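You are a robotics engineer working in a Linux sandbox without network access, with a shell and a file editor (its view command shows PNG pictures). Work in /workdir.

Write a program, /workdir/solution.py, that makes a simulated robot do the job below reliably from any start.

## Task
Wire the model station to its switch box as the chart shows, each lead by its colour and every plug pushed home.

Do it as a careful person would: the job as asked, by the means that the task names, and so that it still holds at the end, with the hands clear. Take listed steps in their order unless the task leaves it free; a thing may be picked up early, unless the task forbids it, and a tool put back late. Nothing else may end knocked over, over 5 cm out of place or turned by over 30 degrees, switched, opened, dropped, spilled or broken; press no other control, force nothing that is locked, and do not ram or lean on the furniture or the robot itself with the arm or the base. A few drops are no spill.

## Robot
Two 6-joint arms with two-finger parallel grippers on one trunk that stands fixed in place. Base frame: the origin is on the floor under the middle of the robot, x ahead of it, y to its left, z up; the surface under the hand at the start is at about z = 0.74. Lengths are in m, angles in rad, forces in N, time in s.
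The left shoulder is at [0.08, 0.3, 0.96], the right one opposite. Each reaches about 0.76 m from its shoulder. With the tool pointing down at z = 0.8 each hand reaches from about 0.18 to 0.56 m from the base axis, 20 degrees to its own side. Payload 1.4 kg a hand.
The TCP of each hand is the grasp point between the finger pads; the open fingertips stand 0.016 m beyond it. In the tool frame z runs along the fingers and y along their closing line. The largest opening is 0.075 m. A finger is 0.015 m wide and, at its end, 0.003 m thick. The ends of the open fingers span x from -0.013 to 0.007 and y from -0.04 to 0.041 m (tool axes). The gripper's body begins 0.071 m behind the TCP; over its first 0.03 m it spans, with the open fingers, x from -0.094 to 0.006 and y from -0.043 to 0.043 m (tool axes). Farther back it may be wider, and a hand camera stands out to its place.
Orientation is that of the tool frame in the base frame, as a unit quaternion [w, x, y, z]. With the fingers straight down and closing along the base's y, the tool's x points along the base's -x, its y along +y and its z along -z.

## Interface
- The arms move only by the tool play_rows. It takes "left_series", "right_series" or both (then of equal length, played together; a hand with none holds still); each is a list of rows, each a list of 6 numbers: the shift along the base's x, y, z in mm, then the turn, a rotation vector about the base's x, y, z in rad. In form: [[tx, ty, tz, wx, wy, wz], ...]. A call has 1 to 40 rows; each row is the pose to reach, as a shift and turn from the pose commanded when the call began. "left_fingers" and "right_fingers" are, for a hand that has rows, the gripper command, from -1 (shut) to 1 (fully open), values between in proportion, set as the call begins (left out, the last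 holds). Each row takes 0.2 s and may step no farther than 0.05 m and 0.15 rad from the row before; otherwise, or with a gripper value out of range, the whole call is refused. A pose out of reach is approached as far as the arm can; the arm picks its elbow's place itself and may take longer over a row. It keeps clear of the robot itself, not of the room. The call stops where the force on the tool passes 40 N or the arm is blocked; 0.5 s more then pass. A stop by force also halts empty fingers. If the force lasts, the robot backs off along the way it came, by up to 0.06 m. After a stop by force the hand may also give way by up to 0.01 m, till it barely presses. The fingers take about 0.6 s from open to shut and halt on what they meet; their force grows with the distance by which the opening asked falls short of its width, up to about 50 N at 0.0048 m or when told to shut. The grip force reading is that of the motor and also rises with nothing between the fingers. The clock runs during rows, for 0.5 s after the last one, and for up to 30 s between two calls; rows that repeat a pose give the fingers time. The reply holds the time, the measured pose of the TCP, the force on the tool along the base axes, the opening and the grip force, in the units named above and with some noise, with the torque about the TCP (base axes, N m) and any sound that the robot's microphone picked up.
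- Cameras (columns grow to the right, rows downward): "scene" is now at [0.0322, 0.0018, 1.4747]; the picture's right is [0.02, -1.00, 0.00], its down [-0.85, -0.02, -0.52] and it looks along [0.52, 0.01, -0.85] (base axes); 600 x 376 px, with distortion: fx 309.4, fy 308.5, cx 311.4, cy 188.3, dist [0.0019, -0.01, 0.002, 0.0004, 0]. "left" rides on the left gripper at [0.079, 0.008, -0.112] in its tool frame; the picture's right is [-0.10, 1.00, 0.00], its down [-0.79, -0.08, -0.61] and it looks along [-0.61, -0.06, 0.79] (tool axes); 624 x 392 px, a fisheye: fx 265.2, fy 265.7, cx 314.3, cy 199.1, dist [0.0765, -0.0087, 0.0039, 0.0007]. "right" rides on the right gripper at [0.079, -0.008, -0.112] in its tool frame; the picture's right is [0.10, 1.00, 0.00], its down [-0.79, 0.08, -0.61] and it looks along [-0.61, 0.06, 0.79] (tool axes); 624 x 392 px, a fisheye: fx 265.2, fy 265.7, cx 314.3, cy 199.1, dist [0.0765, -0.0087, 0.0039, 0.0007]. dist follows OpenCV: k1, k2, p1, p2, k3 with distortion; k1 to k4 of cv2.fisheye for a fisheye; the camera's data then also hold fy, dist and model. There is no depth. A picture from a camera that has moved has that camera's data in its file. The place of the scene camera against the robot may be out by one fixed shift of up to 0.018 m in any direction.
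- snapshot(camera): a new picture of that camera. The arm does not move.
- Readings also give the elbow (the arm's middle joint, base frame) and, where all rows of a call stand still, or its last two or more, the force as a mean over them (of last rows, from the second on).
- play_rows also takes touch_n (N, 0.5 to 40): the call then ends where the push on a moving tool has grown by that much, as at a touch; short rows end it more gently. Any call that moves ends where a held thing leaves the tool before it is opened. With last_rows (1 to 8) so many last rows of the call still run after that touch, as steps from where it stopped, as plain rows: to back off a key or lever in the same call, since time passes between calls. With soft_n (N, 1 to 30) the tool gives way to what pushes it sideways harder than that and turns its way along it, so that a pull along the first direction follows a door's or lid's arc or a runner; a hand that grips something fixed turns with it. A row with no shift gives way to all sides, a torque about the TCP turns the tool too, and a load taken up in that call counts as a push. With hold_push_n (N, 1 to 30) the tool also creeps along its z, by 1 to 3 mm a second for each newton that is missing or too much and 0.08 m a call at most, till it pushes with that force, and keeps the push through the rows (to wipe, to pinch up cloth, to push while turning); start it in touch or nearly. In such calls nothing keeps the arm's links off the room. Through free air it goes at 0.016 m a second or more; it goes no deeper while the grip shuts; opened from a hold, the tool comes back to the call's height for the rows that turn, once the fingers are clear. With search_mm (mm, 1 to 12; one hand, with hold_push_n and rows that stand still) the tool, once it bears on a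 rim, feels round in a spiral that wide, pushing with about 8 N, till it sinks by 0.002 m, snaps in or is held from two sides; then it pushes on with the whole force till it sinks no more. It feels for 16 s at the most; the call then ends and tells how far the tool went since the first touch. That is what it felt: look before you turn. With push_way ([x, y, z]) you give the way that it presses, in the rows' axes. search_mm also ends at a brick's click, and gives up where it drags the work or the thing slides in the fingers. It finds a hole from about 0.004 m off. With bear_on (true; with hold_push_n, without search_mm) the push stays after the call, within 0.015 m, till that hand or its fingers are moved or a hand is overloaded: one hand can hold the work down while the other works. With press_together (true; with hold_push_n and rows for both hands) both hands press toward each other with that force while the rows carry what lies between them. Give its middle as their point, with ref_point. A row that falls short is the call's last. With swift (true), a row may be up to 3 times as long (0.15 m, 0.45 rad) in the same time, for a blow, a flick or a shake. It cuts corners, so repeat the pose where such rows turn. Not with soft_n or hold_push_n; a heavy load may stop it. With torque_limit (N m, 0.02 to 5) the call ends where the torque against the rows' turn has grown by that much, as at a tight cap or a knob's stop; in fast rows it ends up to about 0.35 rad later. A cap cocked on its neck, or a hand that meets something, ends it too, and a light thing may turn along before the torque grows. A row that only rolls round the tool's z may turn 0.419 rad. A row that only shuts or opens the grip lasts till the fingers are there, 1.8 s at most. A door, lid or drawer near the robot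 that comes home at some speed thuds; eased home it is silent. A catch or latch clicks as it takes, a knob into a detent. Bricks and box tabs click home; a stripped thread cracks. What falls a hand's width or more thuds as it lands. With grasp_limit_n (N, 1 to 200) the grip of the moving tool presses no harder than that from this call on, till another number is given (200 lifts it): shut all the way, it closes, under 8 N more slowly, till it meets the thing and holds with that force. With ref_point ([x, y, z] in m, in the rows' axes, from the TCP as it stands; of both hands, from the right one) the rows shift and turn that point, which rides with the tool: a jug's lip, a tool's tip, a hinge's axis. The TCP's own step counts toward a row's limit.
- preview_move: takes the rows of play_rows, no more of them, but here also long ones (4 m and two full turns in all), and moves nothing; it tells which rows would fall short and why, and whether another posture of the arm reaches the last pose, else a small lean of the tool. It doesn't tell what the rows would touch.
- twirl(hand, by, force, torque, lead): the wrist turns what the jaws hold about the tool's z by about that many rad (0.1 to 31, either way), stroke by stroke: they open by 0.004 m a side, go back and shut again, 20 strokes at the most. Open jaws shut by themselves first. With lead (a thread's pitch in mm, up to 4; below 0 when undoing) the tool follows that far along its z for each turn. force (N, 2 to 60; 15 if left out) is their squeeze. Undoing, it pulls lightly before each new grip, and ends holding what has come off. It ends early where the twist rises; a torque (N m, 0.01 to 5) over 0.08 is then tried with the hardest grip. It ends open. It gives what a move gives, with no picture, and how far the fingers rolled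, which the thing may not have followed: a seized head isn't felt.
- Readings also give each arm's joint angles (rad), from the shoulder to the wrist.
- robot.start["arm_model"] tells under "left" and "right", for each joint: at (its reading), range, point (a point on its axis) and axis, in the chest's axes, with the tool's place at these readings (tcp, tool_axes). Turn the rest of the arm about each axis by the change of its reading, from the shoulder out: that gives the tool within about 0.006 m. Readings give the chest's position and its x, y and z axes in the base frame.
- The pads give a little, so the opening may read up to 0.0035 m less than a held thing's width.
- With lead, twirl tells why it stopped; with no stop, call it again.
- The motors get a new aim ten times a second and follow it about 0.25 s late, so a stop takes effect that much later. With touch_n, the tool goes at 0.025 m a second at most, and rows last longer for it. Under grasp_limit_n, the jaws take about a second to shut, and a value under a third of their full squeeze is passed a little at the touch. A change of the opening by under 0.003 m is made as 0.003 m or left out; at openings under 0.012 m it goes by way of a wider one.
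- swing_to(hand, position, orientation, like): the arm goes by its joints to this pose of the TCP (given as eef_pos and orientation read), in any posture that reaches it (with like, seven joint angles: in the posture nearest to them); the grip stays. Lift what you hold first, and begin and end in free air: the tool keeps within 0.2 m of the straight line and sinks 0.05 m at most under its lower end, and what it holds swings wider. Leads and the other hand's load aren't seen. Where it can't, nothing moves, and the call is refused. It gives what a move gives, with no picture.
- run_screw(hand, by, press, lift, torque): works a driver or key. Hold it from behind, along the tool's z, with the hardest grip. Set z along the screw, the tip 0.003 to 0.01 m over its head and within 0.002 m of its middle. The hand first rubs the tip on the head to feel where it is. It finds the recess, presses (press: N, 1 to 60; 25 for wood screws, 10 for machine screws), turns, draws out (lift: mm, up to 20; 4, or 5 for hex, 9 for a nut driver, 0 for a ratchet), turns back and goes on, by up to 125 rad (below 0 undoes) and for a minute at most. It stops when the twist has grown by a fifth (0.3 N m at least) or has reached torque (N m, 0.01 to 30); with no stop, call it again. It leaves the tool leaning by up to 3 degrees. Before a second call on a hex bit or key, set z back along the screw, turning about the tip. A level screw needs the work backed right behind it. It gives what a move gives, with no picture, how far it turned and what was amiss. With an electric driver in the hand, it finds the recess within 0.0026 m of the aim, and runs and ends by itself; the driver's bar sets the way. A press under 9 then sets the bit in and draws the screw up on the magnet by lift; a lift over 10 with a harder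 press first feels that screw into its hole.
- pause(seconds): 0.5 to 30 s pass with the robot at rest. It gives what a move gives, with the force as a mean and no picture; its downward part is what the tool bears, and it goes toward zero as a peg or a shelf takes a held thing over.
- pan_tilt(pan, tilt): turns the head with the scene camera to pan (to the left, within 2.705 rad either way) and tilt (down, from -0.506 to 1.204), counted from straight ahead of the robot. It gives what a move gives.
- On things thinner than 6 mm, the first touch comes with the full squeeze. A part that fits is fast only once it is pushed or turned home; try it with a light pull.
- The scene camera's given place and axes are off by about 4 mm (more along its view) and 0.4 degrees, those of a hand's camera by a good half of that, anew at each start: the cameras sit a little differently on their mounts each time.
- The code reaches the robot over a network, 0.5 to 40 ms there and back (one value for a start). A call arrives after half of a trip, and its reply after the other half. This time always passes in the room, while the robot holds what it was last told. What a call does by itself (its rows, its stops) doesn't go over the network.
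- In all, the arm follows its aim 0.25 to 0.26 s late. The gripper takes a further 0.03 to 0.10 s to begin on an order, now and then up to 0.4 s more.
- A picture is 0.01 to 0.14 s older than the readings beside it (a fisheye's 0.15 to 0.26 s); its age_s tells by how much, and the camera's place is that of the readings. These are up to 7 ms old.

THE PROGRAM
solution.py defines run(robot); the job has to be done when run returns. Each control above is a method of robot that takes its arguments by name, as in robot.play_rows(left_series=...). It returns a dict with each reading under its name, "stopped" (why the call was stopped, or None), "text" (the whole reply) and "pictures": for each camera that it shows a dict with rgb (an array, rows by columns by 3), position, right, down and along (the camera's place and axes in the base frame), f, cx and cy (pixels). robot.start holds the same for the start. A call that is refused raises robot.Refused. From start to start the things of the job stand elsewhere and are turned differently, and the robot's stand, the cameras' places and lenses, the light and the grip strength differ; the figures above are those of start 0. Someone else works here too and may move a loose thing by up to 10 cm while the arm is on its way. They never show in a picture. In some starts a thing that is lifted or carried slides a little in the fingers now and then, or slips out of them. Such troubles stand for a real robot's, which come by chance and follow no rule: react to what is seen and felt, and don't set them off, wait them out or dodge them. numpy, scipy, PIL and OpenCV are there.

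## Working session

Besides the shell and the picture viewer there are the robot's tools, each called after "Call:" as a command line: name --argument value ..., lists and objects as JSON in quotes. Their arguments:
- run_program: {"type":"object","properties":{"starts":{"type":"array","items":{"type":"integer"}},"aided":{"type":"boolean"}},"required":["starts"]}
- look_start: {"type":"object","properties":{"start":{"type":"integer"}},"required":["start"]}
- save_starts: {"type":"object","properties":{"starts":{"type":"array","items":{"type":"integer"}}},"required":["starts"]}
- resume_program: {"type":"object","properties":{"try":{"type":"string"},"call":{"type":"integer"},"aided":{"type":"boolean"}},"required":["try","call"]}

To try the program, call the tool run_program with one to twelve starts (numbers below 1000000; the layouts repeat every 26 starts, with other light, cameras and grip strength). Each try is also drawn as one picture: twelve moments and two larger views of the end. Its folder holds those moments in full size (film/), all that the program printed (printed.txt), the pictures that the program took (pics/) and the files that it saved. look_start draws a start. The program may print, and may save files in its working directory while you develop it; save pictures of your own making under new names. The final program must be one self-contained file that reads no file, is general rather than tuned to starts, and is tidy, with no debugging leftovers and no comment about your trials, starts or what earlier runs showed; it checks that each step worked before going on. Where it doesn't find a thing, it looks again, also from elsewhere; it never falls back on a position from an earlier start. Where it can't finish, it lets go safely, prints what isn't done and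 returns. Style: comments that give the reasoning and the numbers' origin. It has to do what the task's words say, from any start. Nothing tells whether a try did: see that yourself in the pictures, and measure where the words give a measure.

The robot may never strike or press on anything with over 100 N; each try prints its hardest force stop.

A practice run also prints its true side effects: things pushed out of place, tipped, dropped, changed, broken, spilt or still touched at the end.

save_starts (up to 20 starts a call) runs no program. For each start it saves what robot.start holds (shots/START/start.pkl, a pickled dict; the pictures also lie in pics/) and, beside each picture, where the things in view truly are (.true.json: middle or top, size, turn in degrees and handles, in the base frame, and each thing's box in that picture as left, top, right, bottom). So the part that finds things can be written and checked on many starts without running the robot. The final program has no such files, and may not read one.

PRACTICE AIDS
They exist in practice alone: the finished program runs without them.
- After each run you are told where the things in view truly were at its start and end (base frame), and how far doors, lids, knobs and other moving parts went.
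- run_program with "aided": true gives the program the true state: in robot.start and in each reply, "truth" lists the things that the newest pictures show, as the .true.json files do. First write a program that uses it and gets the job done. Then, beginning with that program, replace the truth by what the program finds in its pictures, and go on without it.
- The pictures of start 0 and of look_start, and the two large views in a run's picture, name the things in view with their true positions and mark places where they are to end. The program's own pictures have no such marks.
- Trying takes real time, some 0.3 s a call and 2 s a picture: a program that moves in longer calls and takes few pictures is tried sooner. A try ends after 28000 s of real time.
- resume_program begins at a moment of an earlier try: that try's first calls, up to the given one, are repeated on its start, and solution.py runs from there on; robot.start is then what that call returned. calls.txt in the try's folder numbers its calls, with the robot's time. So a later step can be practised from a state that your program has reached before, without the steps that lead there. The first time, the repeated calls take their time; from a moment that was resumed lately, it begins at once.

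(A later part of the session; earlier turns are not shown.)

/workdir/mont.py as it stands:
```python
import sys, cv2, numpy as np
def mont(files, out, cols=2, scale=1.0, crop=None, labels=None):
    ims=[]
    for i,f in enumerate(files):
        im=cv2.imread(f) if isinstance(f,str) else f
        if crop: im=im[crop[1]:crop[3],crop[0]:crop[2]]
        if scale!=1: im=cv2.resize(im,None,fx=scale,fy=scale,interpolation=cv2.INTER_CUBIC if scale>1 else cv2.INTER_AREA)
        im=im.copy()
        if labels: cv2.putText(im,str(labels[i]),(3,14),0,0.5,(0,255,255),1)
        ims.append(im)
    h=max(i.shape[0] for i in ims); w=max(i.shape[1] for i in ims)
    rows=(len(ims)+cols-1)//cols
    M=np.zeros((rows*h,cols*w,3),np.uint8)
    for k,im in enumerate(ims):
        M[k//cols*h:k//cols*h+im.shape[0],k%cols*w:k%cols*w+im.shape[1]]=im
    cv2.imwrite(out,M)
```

```bash
cd /workdir && sed -n 540,812p src/e_job.py
```

```text
                + 2 * end * (self.outward(colour, plug.middle) < 0.05))

    def best_bed(self, place, options, feasible):
        """The cheapest feasible of (cost, plug) options, with the grip that it allows counted in; or None."""
        best, least, tried = None, np.inf, 0
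        for cost, plug in sorted(options, key=lambda option: option[0]):
            if cost > least or tried > 60:
                break
            if feasible(plug):
                tried += 1
                cost += min(self.choose_grip(plug, place, 2.5)[0] + 0.3, RELAY + 1)
                if cost < least:
                    best, least = plug, cost
        NOTE("bed", place, best and (best.middle, np.degrees(best.yaw)), least)
        return best

    def plan(self, colour, plug, direct=True):
        """The cost of taking this plug for the lead's next socket, or just to move it, and the grip."""
        place = (colour, self.open_ends(colour)[0]) if direct else None
        key = (place, len(self.failures))
        if key not in plug.plans:
            plug.plans[key] = self.choose_grip(plug, place)
        cost, grip = plug.plans[key]
        if direct:
            cost += 1.5 * self.awkward(colour, plug)
            cost += (RELAY + 1) * (colour in FLIPPING and self.wrong_end(colour, plug))
        return cost + 12 * max(0.7 - plug.score, 0), grip

    # ------------------------------------------------------------ handling

    def close_in(self, colour, planned, grip):
        """Brings the open hand down to just above a plug and finds it exactly, from two heights."""
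        arm = grip.arm
        p, R = grip.pose(planned)
        height = next(h for h in (0.09, 0.07, 0.05, 0.03) if h < 0.04 or arm.room(p + h * UP, R) > 0.02)
        self.travel(arm, p + height * UP, R, opening=max(grip.opening, 0.028))
        first = self.look(arm)
        plug = fit_either_way(first, colour, planned, (0.006, 0.005, 1e-4, 0.1, 1e-3), (0.03, 0.03, 1e-4, 0.5, 1e-3),
                              bias=0.1)
        NOTE("hover", plug.middle, plug.axis, plug.score)
        if plug.score > 0.3 and plug.axis @ planned.axis > 0.9:
            p, R = grip.pose(plug)
            arm.go([(p + 0.024 * UP, R)], hold=2, step=0.025, opening=grip.opening)
            plug = fit_plug([first, self.look(arm)], colour, plug, (0.004, 0.001, 0.004, 0.04, 0.15),
                            (0.03, 0.02, 0.008, 0.3, 0.25))
            # A plug rests on the table; if it seems to lie higher, the fit and the hand's height share the blame.
            error = (plug.middle[2] - TABLE - rest_height(plug.pitch)) * UP
            NOTE("plug", plug.middle, np.degrees([plug.yaw, plug.pitch]), error[2] * 1000, plug.score, self.truth(colour))
            if plug.score > 0.45:
                arm.rest = (arm.rest[0] - error / 2, arm.rest[1])
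                if abs(plug.pitch) > rad(9):  # three times what the fit errs by
                    return plug.moved(-error, np.eye(3))
                return lying(plug.middle, plug.yaw)
        self.spot(first, [colour], planned.middle, 0.28)  # someone may have moved it by 0.1 m
        raise Setback("the plug is not where it was")

    def pick(self, colour, planned, grip):
        """Takes a plug off the table and returns its pose in the tool frame."""
        arm = grip.arm
        self.lost_at[colour] = planned.middle
        self.loose[colour].remove(planned)
        plug = self.close_in(colour, planned, grip)
        for follow in (1, 0.5, 0):
            p, R = grip.pose(plug, follow)
            if min(arm.room(p, R), arm.room(p + 0.025 * UP, R)) > 0.02 and self.clearance(arm, p, R, grip.opening) > 0:
                break
        else:
            raise Setback("the plug lies out of this grip's reach")
        self.handled += 1
        for height in (0.02, 0.017, 0.014, 0.009, 0.004, 0):
            arm.step(p + height * UP, R)
            if height < 0.01 and arm.pose()[0][2] > p[2] + height + 0.008:
                break
        else:
            arm.press([(p, R)], -3 * UP, PAD)
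        NOTE("down", (arm.pose()[0] - p) * 1000, arm.force)
        if arm.pose()[0][2] > p[2] + 0.006:
            raise Setback("a finger has landed on something")
        if plug.at(grip.along)[2] > LYING + 0.002:
            arm.settle(p + (plug.at(grip.along)[2] - LYING) * UP, R, 0.0012)
        arm.grip(0)
        self.check_grip(grip)
        p, R = arm.pose()
        # The pads turn the plug square to themselves.
        level = unit(np.cross(R[:, 1], UP))
        level *= np.sign(level @ plug.axis)
        axis = unit(R.T @ (level + np.tan(plug.pitch) * UP) * [1, 0, 1])
        held = Plug(R.T @ (plug.at(grip.along) - p) * [1, 0, 1] - axis * grip.along, axis)
        # Drawn backward first, the pin does not lift a cord that lies over it. Near the robot, a nod makes the room.
        lifts = [[(p + 0.004 * UP - 0.012 * level, R @ rotm([0, nod / 2, 0])),
                  (p + 0.025 * UP - 0.022 * level, R @ rotm([0, nod, 0]))]
                 for nod in (0, 0.25, 0.5) if grip.part != "pin"]
        lifts = (lift for lift in lifts
                 if all(arm.room(*pose) > 0.05 and self.clearance(arm, *pose, arm.gap) > 0.006 for pose in lift))
        arm.go(next(lifts, [(p + 0.025 * UP, R)]), step=0.012)
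        self.check_grip(grip)
        NOTE("held", held.nose, held.axis, arm.gap)
        return held

    def draw_out(self, grip, colour, twin):
        """Draws a lead from under a cord that lies across it, which would else be thrown over or lifted along."""
        arm, R = grip.arm, grip.arm.pose()[1]
        if self.littered(colour, twin, 0.13, 0.02) > 0.03:
            for p in twin.at(np.array([-0.26, -0.22, -0.18])) + 0.08 * UP:
                outward = abs(twin.nose[1]) + 0.1 < abs(p[1]) < 0.58
                if outward and arm.room(p, R) > 0.07 and self.clearance(arm, p, R) > 0.02:
                    return self.tow(grip, colour, self.route(arm, p, R, 0.06, [arm.pose()[0]]))

    def hoist(self, grip, colour, twin, end, end_axes):
        """Hangs a lead from the held plug, which untwists it, and lays its other end where it can be taken well.

        The hand then sinks to the pose end, before the box. The twin comes down on its pin and tips over toward it.
        It ends with its middle 39 mm from that spot, and with 0.7 of the heading that points away from the socket.
        """
        arm, home = grip.arm, self.home(colour, 0)

        def above(spot, higher=0.0):
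            """With the hand 0.34 m high, the twin's pin hangs 15 mm above the table and 45 mm behind it."""
            p = spot + [-0.045 if grip.reversed else 0.045, 0, 0.34 - RADIUS + higher]
            return next(((p, R) for R in (tool_axes(0, rad(35)), tool_axes(0, rad(55))) if arm.room(p, R) > 0.03), None)

        def footing(plug):
            return plug.middle + 0.039 * heading(plug.yaw / 0.7)

        options = []
        for x in np.arange(-0.1, 0.17, 0.02):
            for y in np.arange(-0.38, 0.39, 0.02):
                middle = self.rig.box.world([x, y, 0])
                plug = lying(middle, 0.7 * np.arctan2(*(middle - home.at(-0.08))[1::-1]))
                ends = plug.at(np.array([PIN, -BODY - CONE]))
                span = np.linalg.norm(ends[1] - home.at(-BODY - CONE))
                if 0.1 < span < CORD - 0.045 and self.rig.distance(ends).min() > 0.035:
                    cost = self.bed_cost((colour, 1), plug, 0.036) + 2 * np.linalg.norm(middle - twin.middle)
                    options.append((cost, plug))
        bed = self.best_bed((colour, 1), options, lambda plug: above(footing(plug)))
        if bed is None:
            return twin
        self.draw_out(grip, colour, twin)
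        top, R = above(footing(bed))
        # The twin goes round the box's end, and high enough to pass over the loops that hang there.
        corner = np.array([footing(bed)[0], max(twin.middle[1], footing(bed)[1], key=abs), LYING])
        spots = [*np.linspace(twin.middle, corner, 5), footing(bed)]
        poses = list(filter(None, (above(spot, 0.05) or above(spot, 0.025) or above(spot) for spot in spots)))
        self.tow(grip, colour, arm.path(poses[:1]))
        arm.go(poses[1:] + [(top, R)], step=0.02, hold=6)
        turn = rotv(end_axes @ R.T)
        # Straight down at first, so that the pin has a footing before the cord draws sideways.
        poses = [(top + (end - top) * [across, across, down], rotm(across * turn) @ R)
                 for across, down in ((0, 0.16), (0.25, 0.26), (0.5, 0.42), (0.75, 0.65), (1, 1))]
        arm.go([pose for pose in poses if arm.room(*pose) > 0.02], step=0.015)
        self.lost_at[colour] = bed.middle
        self.check_grip(grip)
        return bed

    @staticmethod
    def check_grip(grip):
        # In the soft pads the 12 mm body reads 10.8 mm, and more with a cord beside it. The bare cord reads nothing,
        # so only the next look tells whether it came along.
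        if not {"body": 0.0097, "pin": 0.001}.get(grip.part, -1) < grip.arm.gap < 0.0122:
            raise Setback(f"the fingers do not hold the plug by its {grip.part} ({grip.arm.gap} m)")

    def let_go(self, arm):
        """Opens the fingers a little and lifts them off, straight up where the arm can."""
        if arm.shut:
            arm.grip(max(0.022, arm.gap + 0.008))
        p, R = arm.pose()
        ways = [p + rise * UP - (0.04 - rise) * R[:, 2] for rise in (0.04, 0.02, 0)]
        # At full reach only the way to the shoulder is left, and at the robot's body only the way ahead.
        ways += [p + 0.03 * UP + 0.04 * way for way in (unit(arm.chain.points[0] - p), heading(0.0))
                 if self.clearance(arm, p + 0.015 * UP + 0.02 * way, R) > 0.005]
        # A nod frees a wrist that is at its stop.
        poses = [(way, R @ rotm([0, nod, 0])) for nod in (0, 0.15, -0.15) for way in ways]
        arm.go([max(poses, key=lambda pose: min(arm.room(*pose, arm.gap), 0.02))], step=0.02)

    def lay_down(self, grip, colour, origin, twins, wanted):
        """Lays the held plug on bare table, clear of the wanted lead's loop and where a good grip can be taken."""
        arm, place = grip.arm, (colour, self.open_ends(colour)[0])
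        target, here = self.home(*place), arm.pose()[0]
        upright = Grip(arm, grip.tilt, 0, np.pi * grip.reversed, grip.part, direct=grip.direct)
        now = np.arctan2(-arm.pose()[1][0, 1], arm.pose()[1][1, 1]) - upright.skew  # the plug's present heading
        # The top reaches 0.13 m or more before the box. Drawn straight back, a lead keeps its shape.
        beds = [lying(self.rig.box.world([x, y, 0]), yaw) for x in np.arange(-0.1, 0.17, 0.02)
                for y in np.arange(-0.42, 0.43, 0.03) for yaw in rad(np.arange(-120, 121, 30))]
        beds += [lying(origin.at(-back), origin.yaw) for back in np.arange(0.035, 0.11, 0.01)]
        options = []
        for plug in beds:
            if (self.rig.distance(plug.at(np.arange(-0.048, 0.025, 0.012))).min() > 0.02
                    and self.rig.box.local(plug.middle)[0] > -0.11
                    and self.within_cord(colour, plug.at(-BODY - CONE), -0.05)):
                cost = (self.bed_cost(place, plug, 0.024) + 3 * np.linalg.norm(plug.nose - here)
                        + 5 * any(np.linalg.norm(twin.middle - plug.middle) < 0.033 for twin in twins)
                        + 3 * self.before_socket(colour, plug))
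                if wanted != colour:
                    cost += 10 * self.under_loop(wanted, plug, 0.015) + abs(wrap(plug.yaw - now))
                else:
                    cost += 3 * np.linalg.norm(plug.nose - target.nose) + 0.4 * abs(plug.yaw)
                options.append((cost, plug))

        def feasible(plug):
            p, R = upright.pose(plug)
            return min(arm.room(p, R), arm.room(p + 0.06 * UP, R)) > 0.07 and self.clearance(arm, p, R) > 0.01

        plug = self.best_bed(place, options, feasible)
        if plug is None:
            raise Setback("no place to lay the plug down")
        p, R = upright.pose(plug)
        self.carry(grip, colour, p + 0.022 * UP, R, 0.06)
        self.look(arm)
        for height in (0.014, 0.008, 0.004, 0.0015):
            arm.step(p + height * UP, R)
        self.let_go(arm)
        self.lost_at[colour] = plug.middle

    def withdraw(self, arm):
        """After a setback: lowers what the hand holds as far as there is room, lets go and gets clear."""
        p, R = arm.pose()
        if arm.shut:
            for drop in np.arange(p[2] - TABLE - 0.022, 0, -0.01):
                low = p - drop * UP
                if all(arm.room(at, R) > 0 and self.clearance(arm, at, R) > 0.006 for at in (low, (p + low) / 2)):
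                    arm.play(arm.path([(low, R)]), step=0.015)
                    break
        if arm.shut or p[2] < TABLE + 0.08 or arm.spare(arm.q, arm.gap) < 0:
            self.let_go(arm)

    def feel_plug(self, colour, socket, aside):
        """Learns where the held plug's pin truly is, by a touch on the face beside the socket and a picture."""
        arm, target = socket.arm, socket.target
        for depth in (-0.012, -0.008, -0.003, 0.002):
            arm.step(*socket.pose(depth, aside))
        socket.press(5, 0.002, aside, 0)
        NOTE("touch", socket.tip() * 1000, arm.force)
        rest = arm.rest
        view = self.look(arm, learn=False)
        p, R = arm.pose()
        # The picture gives the nose's direction; the touch puts it one pin's length before the face.
        guess = socket.held.moved(p, R)
        ray = R @ ((guess.nose - view.p) @ R * [1, 0, 1])
        guess.nose += ray * ((target.at(-PIN) - guess.nose) @ target.axis) / (ray @ target.axis)
        held, arm.rest = find_held(view, colour, guess).seen_from(p, R), rest
        NOTE("nose", socket.held.nose, held.nose, round(np.degrees(held.pitch - socket.held.pitch)), view.tracked, self.truth(colour))
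        HELD(self, arm, view, colour, held, "touch")
        # Held only by the very edge of its body, a plug tips over when it is pushed.
        ahead = np.cross(FINGER[3] - FINGER[1], held.at(-BODY) - FINGER[1])[1] > 0  # of the fingers' sloping fronts
        if ahead or (held.nose - socket.held.nose) @ held.axis > 0.007:
            raise Setback("the plug has slid in the fingers")
        socket.update(held)
        face = socket.tip()[0]
        arm.go([socket.pose(-0.01, aside)], step=0.008)
        return face

    def find_hole(self, grip, socket, face):
        """Pokes where the hole most likely is, ruling out each place where the pin meets the face."""
        arm = socket.arm
        places = np.stack(np.meshgrid(*[np.arange(-0.007, 0.0071, 0.0005)] * 2), -1)
        # The pin is placed to about 1.3 mm, now and then worse, and less well in height.
        belief = sum(share * np.exp(-((places / spread) ** 2).sum(-1) / 2)
                     for share, spread in ((1, [0.0011, 0.0015]), (0.15, [0.002, 0.005])))
        for poke in range(14):
            aim = places.reshape(-1, 2)[cv2.GaussianBlur(belief, (0, 0), 2).argmax()]
            for depth in (-0.008, -0.0065, -0.005):
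                arm.step(*socket.pose(depth, *aim))
            self.check_grip(grip)
            if not poke:
                self.look(arm)
            for depth in (-0.004, -0.0028, -0.0016, -0.0004):
                arm.step(*socket.pose(depth, *aim))
            lead, landed = arm.lead, socket.tip()
            arm.step(*socket.pose(0.0015, *aim))
            arm.lead = lead
            socket.press(5, 0.002, *aim)
            first = socket.tip()  # DEV
            if socket.tip()[0] > face + 0.001:
```

```bash
cd /workdir && cat src/b_arm.py
```

```text
# ---------------------------------------------------------------- arms

JOINTS = [0, 1, 3, 4, 5, 6]  # the model's third joint is a dummy
# N m/rad: the slope of the torque reading over the lag behind the command, pressing on a fixed thing.
STIFFNESS = np.array([80.0, 80.0, 80.0, 10.0, 10.0, 10.0])
# rad per N m that the joints bend beyond their motors: what the readings move while a plug stands in its socket.
BENDING = np.array([0.0018, 0.0004, 0.0003, 0.004, 0.004, 0.0])
# Corners of one finger in the tool frame: x, thickness, z (measured in side views).
FINGER = np.array([[0.0065, 0.002, 0.015], [-0.004, 0.002, 0.015], [0.007, 0.007, -0.008],
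                   [-0.024, 0.007, -0.008], [0.008, 0.030, -0.058], [-0.068, 0.030, -0.058]])
# Points all over its side, so close that no corner of the rig can poke between them.
SKIN = np.vstack([np.linspace(np.linspace(*FINGER[k:k + 2], 7), np.linspace(*FINGER[k + 2:k + 4], 7), rows)
                  for k, rows in ((0, 2), (2, 7))]).reshape(-1, 3)
# The gripper's body, and last the hand's camera and its bracket, which count as balls of 30 mm radius.
HAND = np.array([[x, y, z] for x in np.linspace(-0.094, 0.006, 6) for y in (-0.043, 0, 0.043) for z in (-0.071, -0.11)]
                + [[0.079, 0, -0.112], [0.04, 0, -0.12]])


class Setback(Exception):
    """A step did not work; the job goes on by looking again."""


class Chain:
    """Kinematics of one arm."""

    def __init__(self, model, chest):
        self.at = np.array(model["at"])[JOINTS]
        self.low, self.high = np.array(model["range"])[JOINTS].T
        self.points = np.array(model["point"])[JOINTS] + chest
        self.axes = unit(np.array(model["axis"])[JOINTS])
        self.tcp = np.array(model["tcp"]) + chest
        self.tool = squared_up(model["tool_axes"])
        self.hand = np.linalg.norm(self.tcp - self.points[3])  # from the wrist to the TCP

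    def frames(self, q):
        """The tool's place and axes, and a point on and the direction of each joint's axis."""
        R, t, points, axes = np.eye(3), np.zeros(3), [], []
        for point, axis, angle in zip(self.points, self.axes, q - self.at):
            points.append(R @ point + t)
            axes.append(R @ axis)
            R = R @ rotm(axis * angle)
            t = points[-1] - R @ point
        return R @ self.tcp + t, R @ self.tool, np.array(points), np.array(axes)

    def pose(self, q):
        return self.frames(q)[:2]

    def jacobian(self, q, at):
        _, _, points, axes = self.frames(q)
        return np.vstack([np.cross(axes, at - points).T, axes.T])

    def weight_torques(self, q):
        """Gravity's torque on each joint, for a rough guess of the links' masses (kg)."""
        p, R, points, axes = self.frames(q)
        links = [(1.0, points[1:3].mean(0)), (0.9, points[2:4].mean(0)), (0.4, points[3:5].mean(0)),
                 (0.4, points[5]), (0.7, p - 0.12 * R[:, 2])]
        torques = np.zeros(6)
        for n, (mass, middle) in enumerate(links, 2):
            torques[:n] += (np.cross(middle - points[:n], -9.8 * mass * UP) * axes[:n]).sum(1)
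        return torques

    def solve(self, p, R, q=None):
        """Joint angles for a tool pose, elbow up, whatever the joints' limits; None if out of reach."""
        if np.linalg.norm(p - self.hand * R[:, 2] - self.points[0]) > 0.6:  # far beyond upper arm and forearm
            return None
        if q is None:
            swing = np.arctan2(*(p - self.hand * R[:, 2] - self.points[0])[1::-1])
            roll = wrap(np.arctan2(-R[0, 1], R[1, 1]) - swing)
            q = np.array([swing * self.axes[0, 2], 0.6, 1.4, 0.6, 1.57, -roll * self.axes[0, 2]])
        for _ in range(25):
            at, turned, points, axes = self.frames(q)
            miss = np.r_[p - at, 0.2 * rotv(R @ turned.T)]  # 0.2 m, the hand's length, weighs turn against shift
            if np.abs(miss).max() < 3e-5:
                return q
            J = np.vstack([np.cross(axes, at - points).T, 0.2 * axes.T])
            step = np.linalg.solve(J.T @ J + 2e-5 * np.eye(6), J.T @ miss)
            q = q + step * min(1.0, 0.5 / np.abs(step).max())
            q[2] = max(q[2], 0.05)
        return None

    def room(self, q):
        """rad left to the nearest joint limit. An elbow is stretched out at 0.3 rad, and gains little reach before."""
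        return min((q - self.low).min(), (self.high - q).min(), (q[2] - 0.3) / 2.5)


class Arm:
    """Moves one arm in terms of where its hand truly is."""

    # Unknowns per arm and their spread: joint zeros (rad), sag (rad per N m), camera mount (m, rad).
    MEAN = np.r_[np.zeros(6), 0, 0.002, 0, 0.009, 0.006, 0, np.zeros(6)]
    SPREAD = np.r_[[0.03] * 6, 1e-5, 0.002, 0.002, 0.01, 0.01, 0.01, [0.0025] * 3, [0.004] * 3]

    def __init__(self, robot, side):
        self.robot, self.side = robot, side
        self.sign = 1 if side == "left" else -1
        self.chain = Chain(robot.start["arm_model"][side], np.array(robot.start["chest position"]))
        self.errors = self.MEAN.copy()
        self.rest = (np.zeros(3), np.eye(3))  # what the newest picture showed beyond the model
        self.read(robot.start)
        self.command = self.q.copy()
        self.lead = np.zeros(6)  # by which the command makes up for friction
        self.bend = np.zeros(6)  # of the joints under the present push
        self.sounds, self.shut, self.still = "", False, True
        self.adrift = False  # after a stop, the pose from which the robot counts its rows is only roughly known

    def read(self, reply):
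        R = Rotation.from_quat(np.roll(reply[self.side + "_orientation"], -1)).as_matrix()
        # The pose reads finer than the joint angles do.
        rough = np.array(reply[self.side + "_joint angles"])[JOINTS]
        fine = self.chain.solve(np.array(reply[self.side + "_eef_pos"]), R, rough)
        self.q = rough if fine is None else fine
        self.gap = reply[self.side + "_finger_gap"]
        self.force = np.array(reply[self.side + "_force"])
        self.reply = reply

    def offsets(self, q):
        return self.errors[:6] + self.errors[6:12] * self.chain.weight_torques(q)

    def pose(self, q=None):
        q = self.q - self.bend if q is None else q
        p, R = self.chain.pose(q + self.offsets(q))
        shift, turn = self.rest
        return turn @ p + shift, turn @ R

    def angles(self, p, R, near=None):
        """Motor angles that truly bring the tool to this pose, or None."""
        shift, turn = self.rest
        q = self.chain.solve(turn.T @ (p - shift), turn.T @ R, near)
        return None if q is None else q - self.offsets(q - self.errors[:6])

    def hull(self, pose, gap):
        """Points on the hand, the fingers' first, and how far it reaches around each."""
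        p, R = pose
        points = np.vstack(self.fingers(pose, gap, SKIN) + [HAND @ R.T + p])
        return points, np.r_[np.zeros(len(points) - 2), 0.03, 0.03]

    def spare(self, q, gap=0.028):
        """How far the hand stays off the robot's own body, both truly and by the readings, which the robot goes by.

        The plate and the shoulders on it are as large as preview_move takes them to be.
        """
        points, radii = map(np.concatenate, zip(self.hull(self.chain.pose(q), gap), self.hull(self.pose(q), gap)))
        x, y, z = points.T
        plate = np.linalg.norm(np.maximum([x - 0.16, np.abs(y) - 0.41, z - 0.848], 0), axis=0)
        shoulder = np.linalg.norm(np.maximum([np.hypot(x - 0.06, np.abs(y) - 0.3) - 0.06, z - 1.0], 0), axis=0)
        return (np.minimum(plate, shoulder) - radii).min()

    def room(self, p, R, gap=0.028):
        """rad left to the joints' limits, with 0.1 m of room to the robot's body counted as one; -1 out of reach."""
        q = self.angles(p, R)
        return -1.0 if q is None else min(self.chain.room(q), self.spare(q, gap) / 0.1)

    def torques(self, q, force, at):
        """What the joints must give for the hand to exert just this force at a point."""
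        return self.chain.jacobian(q, at)[:3].T @ force

    def play(self, commands, opening=None, step=0.04, hold=1, **options):
        """Runs the joints through these commands, step m a row at most. False if the robot stopped it."""
        path, last = [], self.command
        for q in commands:
            n = 1
            while True:
                qs = [last + (q - last) * k / n for k in range(n + 1)]
                poses = [self.chain.pose(x) for x in qs]
                # 0.13 rad leaves a margin to the 0.15 rad that a row may turn.
                excess = max(max(np.linalg.norm(b[0] - a[0]) / step, np.linalg.norm(rotv(b[1] @ a[1].T)) / 0.13)
                             for a, b in zip(poses, poses[1:]))
                if excess <= 1:
                    break
                n = int(np.ceil(n * excess))
            path += list(zip(qs[1:], poses[1:]))
            last = q
        path += path[-1:] * hold
        self.still = hold >= 2
        if opening is not None:
            self.shut = opening == 0
            options[self.side + "_fingers"] = float(np.clip(2 * opening / 0.075 - 1, -1, 1))
        while path:
            p0, R0 = self.chain.pose(self.command)
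            # Rotation vectors stay unambiguous while a call turns by well under half a turn.
            count = next((k for k, (_, (_, R)) in enumerate(path[:40]) if np.trace(R @ R0.T) < -0.5), 40)
            rows = [np.r_[1000 * (p - p0), rotv(R @ R0.T)].round(5).tolist() for _, (p, R) in path[:count]]
            self.read(self.robot.play_rows(**{self.side + "_series": rows}, **options))
            self.sounds += "".join(self.reply["text"].partition("heard")[2].splitlines()[:1])
            TRACE(self, path[len(rows) - 1][0])
            done = len(rows)
            if self.reply["stopped"] or "out of reach" in self.reply["text"]:
                self.adrift = True
                # A row that the robot reaches only with a small lean of the tool ends the call, but counts as played.
                short = re.search(r"\(row (\d+):.*short by ([\d.]+) m and ([\d.]+) rad", self.reply["text"])
                if self.reply["stopped"] or not short or float(short[2]) > 0.003 or float(short[3]) > 0.1:
                    self.command, self.bend = self.q.copy(), np.zeros(6)
                    return False
                done = int(short[1])
            self.command, path = path[done - 1][0], path[done:]
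        return True

    def swing(self, p, R):
        """The one move that takes a whole pose and not a shift, after which the command is known again."""
        q, like = self.near(p, R), np.zeros(7)
        like[JOINTS] = q
        p, R = self.chain.pose(q)
        self.read(self.robot.swing_to(hand=self.side, position=p.tolist(), like=like.tolist(),
                                      orientation=np.roll(Rotation.from_matrix(R).as_quat(), 1).tolist()))
        self.adrift = bool(self.reply["stopped"])
        self.command = self.q.copy() if self.adrift else q

    def move(self, commands, **options):
        """A move through free air, which nothing should stop or hold back."""
        self.bend = np.zeros(6)
        if not self.play(commands, **options):
            raise Setback("the arm was stopped")
        self.lead = np.clip(0.7 * (self.command - self.q), -0.02, 0.02)

    def lag(self):
        return np.linalg.norm(self.chain.pose(self.command)[0] - self.chain.pose(self.q)[0])

    def grip(self, opening):
        for _ in range(2):  # a stop by force halts the fingers too
            if self.play([self.command], opening=opening, hold=5):  # 1.2 s: the fingers may begin 0.5 s late
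                break

    def path(self, poses):
        """Commands that lead through tool poses on straight lines."""
        p0, q, commands = self.pose()[0], self.q, []
        for p, R in poses:
            end = self.angles(p, R)
            if end is None:
                raise Setback("out of reach")
            start, n = q, int(np.ceil(max(np.linalg.norm(p - p0) / 0.04, np.abs(end - q).max() / 0.4)))
            for k in np.arange(1, n) / n:
                # The turn follows the joints, so that the wrist goes round the way it can.
                between = start + (end - start) * k
                q = self.angles(p0 + (p - p0) * k, self.pose(between)[1], between)
                commands.append(between if q is None or self.chain.room(q) < 0 else q)
            commands.append(end)
            q, p0 = end, p
        return commands

    def go(self, poses, **options):
        self.move(self.path(poses), **options)

    def near(self, p, R):
        q = self.angles(p, R, self.q)
        if q is None:
            raise Setback("out of reach")
        return q

    def step(self, p, R):
        """A small move. Friction stops the joints short, so the command learns to lead by most of what is missed."""
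        goal, lead = self.near(p, R), self.lead
        self.move([goal + lead], step=0.012)
        self.lead = np.clip(lead + 0.7 * (goal - self.q), -0.02, 0.02)

    def settle(self, p, R, within=0.0008):
        for _ in range(5):
            self.step(p, R)
            if np.linalg.norm(self.pose()[0] - p) < within:
                break

    def press(self, poses, force, at, step=0.008):
        """Exerts a force, acting at the tool's point at, in poses that are already in touch.

        Commanding the tool deeper would fold the soft wrist; each joint is given just its own share instead.
        """
        commands = []
        for p, R in poses:
            q = self.near(p, R)
            torques = self.torques(q, force, p + R @ at)
            self.bend = BENDING * torques
            commands.append(q + self.lead + torques / STIFFNESS + self.bend)
        return self.play(commands, step=step, hold=2)

    def strength(self, q, way, at):
        """The hardest push in N, up to 30. An arm counts as blocked once it lags by 0.2 m, or its wrist by 0.5 rad."""
        give = self.torques(q, way, at) * (1 / STIFFNESS + BENDING)
        here = self.chain.pose(q)[0]
        return next((force for force in range(30, 0, -1)
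                     if self.chain.room(q + force * give) > 0.03 and np.abs(force * give).max() < 0.42
                     and np.linalg.norm(self.chain.pose(q + force * give)[0] - here) < 0.17), 0)

    def fingers(self, pose=None, gap=None, shape=FINGER):
        """Points on the inner and outer sides of both fingers, in the base frame."""
        p, R = pose or self.pose()
        half = (self.gap if gap is None else gap) / 2
        points = np.vstack([shape * [1, 0, 1], shape]) + [0, half, 0]
        return [(points * [1, s, 1]) @ R.T + p for s in (1, -1)]

    def place(self, view):
        """Puts a picture's camera where the model of the arm's errors says it is."""
        p0, R0 = self.chain.pose(self.q)
        p, R = self.pose()
        view.p = p + R @ (R0.T @ (view.given_p - p0) + self.errors[12:15])
        view.R = R @ rotm(self.errors[15:]) @ R0.T @ view.given_R

    def pin(self, view):
        """The reverse: takes the hand to be where a tracked picture says."""
        p, R = view.p, view.R
        self.rest = (np.zeros(3), np.eye(3))
        self.place(view)
        turn = R @ view.R.T
        self.rest = (p - turn @ view.p, turn)
        view.p, view.R = p, R

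    def sensitivity(self, view):
        """Shift and turn of the camera for a change in each unknown."""
        J = self.chain.jacobian(self.q + self.offsets(self.q), view.p)
        return np.hstack([J, J * self.chain.weight_torques(self.q), np.kron(np.eye(2), self.pose()[1])])

    def snapshot(self):
        if not self.still:  # the arm trails by 0.26 s, and a picture is up to 0.26 s older than the readings
            self.play([self.command], hold=2)
        view = View(self.robot.snapshot(camera=self.side)["pictures"][self.side])
        self.place(view)
        for finger in self.fingers():
            view.cover(finger, 2)
        # The gripper's body fills the middle of the picture's bottom.
        rows, cols = view.free.shape
        view.free[int(0.74 * rows):, int(0.2 * cols):int(0.8 * cols)] = 0
        return view
```

```bash
cd /workdir && ls; ls -d runs/* 2>/dev/null | tail -20
```

```text
__pycache__
b.sh
blk.pkl
blk.py
blk_new.py
blk_new_old.py
build.sh
cons.pkl
cons2.pkl
dev.py
devlib.py
dv.py
e10.py
e6.py
e7.py
e9.py
e9b.py
e9c.py
fh.py
final.py
final_v10.py
final_v11.py
final_v12.py
final_v13.py
final_v14.py
final_v9.py
fr.py
fv.py
fz.py
inst.pkl
lay.json
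lint.py
mont.py
part.sh
pics
poses.pkl
res.pkl
rod.py
rs.sh
runs
shots
solution.py
src
src_v1
src_v10
src_v11
src_v12
src_v13
src_v14
src_v2
src_v3
src_v4
src_v5
src_v6
src_v7
src_v8
src_v9
start0
story.sh
sub.py
t1.py
t10.py
t100.py
t101.py
t102.py
t103.py
t11.py
t110.py
t111.py
t112.py
t113.py
t12.py
t120.py
t121.py
t122.py
t123.py
t124.py
t125.py
t126.py
t127.py
t128.py
t129.py
t13.py
t130.py
t131.py
t132.py
t133.py
t134.py
t135.py
t136.py
t137.py
t138.py
t139.py
t14.py
t140.py
t141.py
t142.py
t143.py
t144.py
t145.py
t146.py
t147.py
t15.py
t16.py
t17.py
t18.py
t19.py
t2.py
t20.py
t21.py
t22.py
t23.py
t24.py
t25.py
t26.py
t27.py
t28.py
t29.py
t3.py
t30.py
t31.py
t32.py
t33.py
t34.py
t35.py
t36.py
t37.py
t38.py
t4.py
t40.py
t41.py
t42.py
t43.py
t44.py
t45.py
t46.py
t47.py
t48.py
t49.py
t5.py
t50.py
t51.py
t52.py
t53.py
t54.py
t55.py
t56.py
t57.py
t58.py
t59.py
t6.py
t60.py
t61.py
t62.py
t62r.py
t63.py
t64.py
t65.py
t66.py
t67.py
t68.py
t69.py
t7.py
t70.py
t71.pkl
t71.py
t72.py
t73.py
t74.py
t75.py
t76.py
t77.py
t78.py
t79.py
t8.py
t80.py
t81.py
t82.py
t83.py
t84.py
t85.py
t86.py
t87.py
t88.py
t89.py
t9.py
t90.py
t91.py
t92.py
t93.py
t94.py
t95.py
t96.py
t97.py
t98.py
t99.py
touch.pkl
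v
runs/038_start209
runs/038_start211
runs/038_start212
runs/038_start213
runs/038_start214
runs/038_start215
runs/038_start216
runs/041_start200
runs/041_start211
runs/041_start217
runs/041_start218
runs/041_start219
runs/041_start220
runs/041_start221
runs/041_start222
runs/041_start223
runs/041_start224
runs/041_start225
runs/041_start226
runs/042_start223
```

```bash
cd /workdir; cat t120.py; python t120.py 041; cat runs/041_start223/printed.txt | uniq -c | head -30; cat shots/223/pics/*scene*.true.json | head -80
```

```text
# top-down view of the wired box at the end of each run
import glob,re,json,sys,cv2,numpy as np
from mont import mont
exec(open('src/a_geom.py').read())
lay=json.load(open('lay.json')); ims=[];labs=[]
for d in sorted(sum([glob.glob(f'runs/{n}_start*') for n in sys.argv[1:]],[])):
    s=int(re.search(r'start(\d+)',d)[1]); x0,y0=lay[str(s%26)]; x0-=0.106
    fs=sorted(glob.glob(d+'/pics/*t.png'),key=lambda x:int(re.search(r'/(\d+)_[a-z]+\.png',x)[1]))[-8:]
    P=np.stack(np.meshgrid(x0+np.arange(0.1,-0.11,-0.0013),y0+np.arange(0.25,-0.25,-0.0013),[0.768],indexing='ij'),-1)[:,:,0]
    core=P[55:130,90:300]
    best=None
    for f in fs:
        j=json.load(open(f[:-3]+'json')); a=cv2.imread(f); j['rgb']=a; v=View(j)
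        c=v.sample(a,core).max(-1)
        sc=(c>90).mean()-1.0*np.linalg.norm(v.p-core.mean((0,1)))
        if best is None or sc>best[0]: best=(sc,v.sample(a,P))
    ims.append((255*(best[1]/255)**.75).astype(np.uint8)); labs.append(s)
mont(ims,'v/a.png',4,1,labels=labs)
     44 orange plug in switch box socket 5: the arm was stopped
      1 Not done: orange plug in switch box socket 5; orange plug in station socket CABIN
{"time_s": 0.0, "things": [{"name": "red lead", "centre": [0.265, 0.202, 0.743], "corners": [[0.241, 0.136, 0.746], [0.281, 0.134, 0.746], [0.283, 0.255, 0.742], [0.253, 0.257, 0.742]], "top_z": 0.746, "box": [219, 227, 262, 244]}, {"name": "red plug", "centre": [0.239, 0.113, 0.746], "size": [0.012, 0.012, 0.05], "yaw": 170.0, "tilt": 90, "foot_top_z": [0.74, 0.752], "box": [260, 240, 277, 246]}, {"name": "red plug", "centre": [0.279, 0.111, 0.746], "size": [0.012, 0.012, 0.05], "yaw": 2.0, "tilt": 90, "foot_top_z": [0.74, 0.753], "box": [262, 227, 279, 231]}, {"name": "yellow lead", "centre": [0.277, 0.267, 0.744], "corners": [[0.234, 0.305, 0.745], [0.301, 0.201, 0.746], [0.333, 0.225, 0.746], [0.256, 0.321, 0.742]], "top_z": 0.746, "box": [198, 214, 240, 247]}, {"name": "yellow plug", "centre": [0.314, 0.183, 0.746], "size": [0.012, 0.012, 0.05], "yaw": 37.0, "tilt": 90, "foot_top_z": [0.739, 0.753], "box": [239, 214, 254, 224]}, {"name": "yellow plug", "centre": [0.347, 0.207, 0.746], "size": [0.012, 0.012, 0.05], "yaw": 37.0, "tilt": 90, "foot_top_z": [0.739, 0.753], "box": [233, 204, 247, 215]}, {"name": "green lead", "centre": [0.393, 0.275, 0.743], "corners": [[0.362, 0.317, 0.742], [0.396, 0.206, 0.746], [0.434, 0.219, 0.746], [0.389, 0.329, 0.742]], "top_z": 0.746, "box": [201, 184, 242, 207]}, {"name": "green plug", "centre": [0.404, 0.184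, 0.746], "size": [0.012, 0.012, 0.05], "yaw": -168.0, "tilt": 90, "foot_top_z": [0.74, 0.752], "box": [242, 189, 257, 195]}, {"name": "green plug", "centre": [0.442, 0.197, 0.746], "size": [0.012, 0.012, 0.05], "yaw": -167.0, "tilt": 90, "foot_top_z": [0.74, 0.753], "box": [238, 180, 253, 186]}, {"name": "blue lead", "centre": [0.466, 0.356, 0.743], "corners": [[0.423, 0.394, 0.742], [0.49, 0.29, 0.746], [0.522, 0.314, 0.746], [0.442, 0.408, 0.742]], "top_z": 0.746, "box": [181, 163, 219, 190]}, {"name": "blue plug", "centre": [0.503, 0.272, 0.746], "size": [0.012, 0.012, 0.05], "yaw": 40.0, "tilt": 90, "foot_top_z": [0.74, 0.753], "box": [219, 163, 232, 171]}, {"name": "blue plug", "centre": [0.535, 0.295, 0.746], "size": [0.012, 0.012, 0.05], "yaw": 65.0, "tilt": 90, "foot_top_z": [0.74, 0.752], "box": [213, 155, 227, 164]}, {"name": "orange lead", "centre": [0.229, -0.328, 0.743], "corners": [[0.191, -0.367, 0.742], [0.22, -0.379, 0.742], [0.276, -0.278, 0.746], [0.24, -0.26, 0.746]], "top_z": 0.746, "box": [399, 227, 442, 256]}, {"name": "orange plug", "centre": [0.251, -0.239, 0.746], "size": [0.012, 0.012, 0.05], "yaw": -21.0, "tilt": 90, "foot_top_z": [0.74, 0.753], "box": [382, 232, 399, 240]}, {"name": "orange plug", "centre": [0.287, -0.257, 0.746], "size": [0.012, 0.012, 0.05], "yaw": -17.0, "tilt": 90, "foot_top_z": [0.74, 0.752], "box": [387, 220, 402, 228]}, {"name": "black lead", "centre": [0.348, -0.454, 0.743], "corners": [[0.318, -0.502, 0.742], [0.346, -0.51, 0.742], [0.387, -0.396, 0.746], [0.348, -0.384, 0.746]], "top_z": 0.746, "box": [432, 193, 474, 214]}]}
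```

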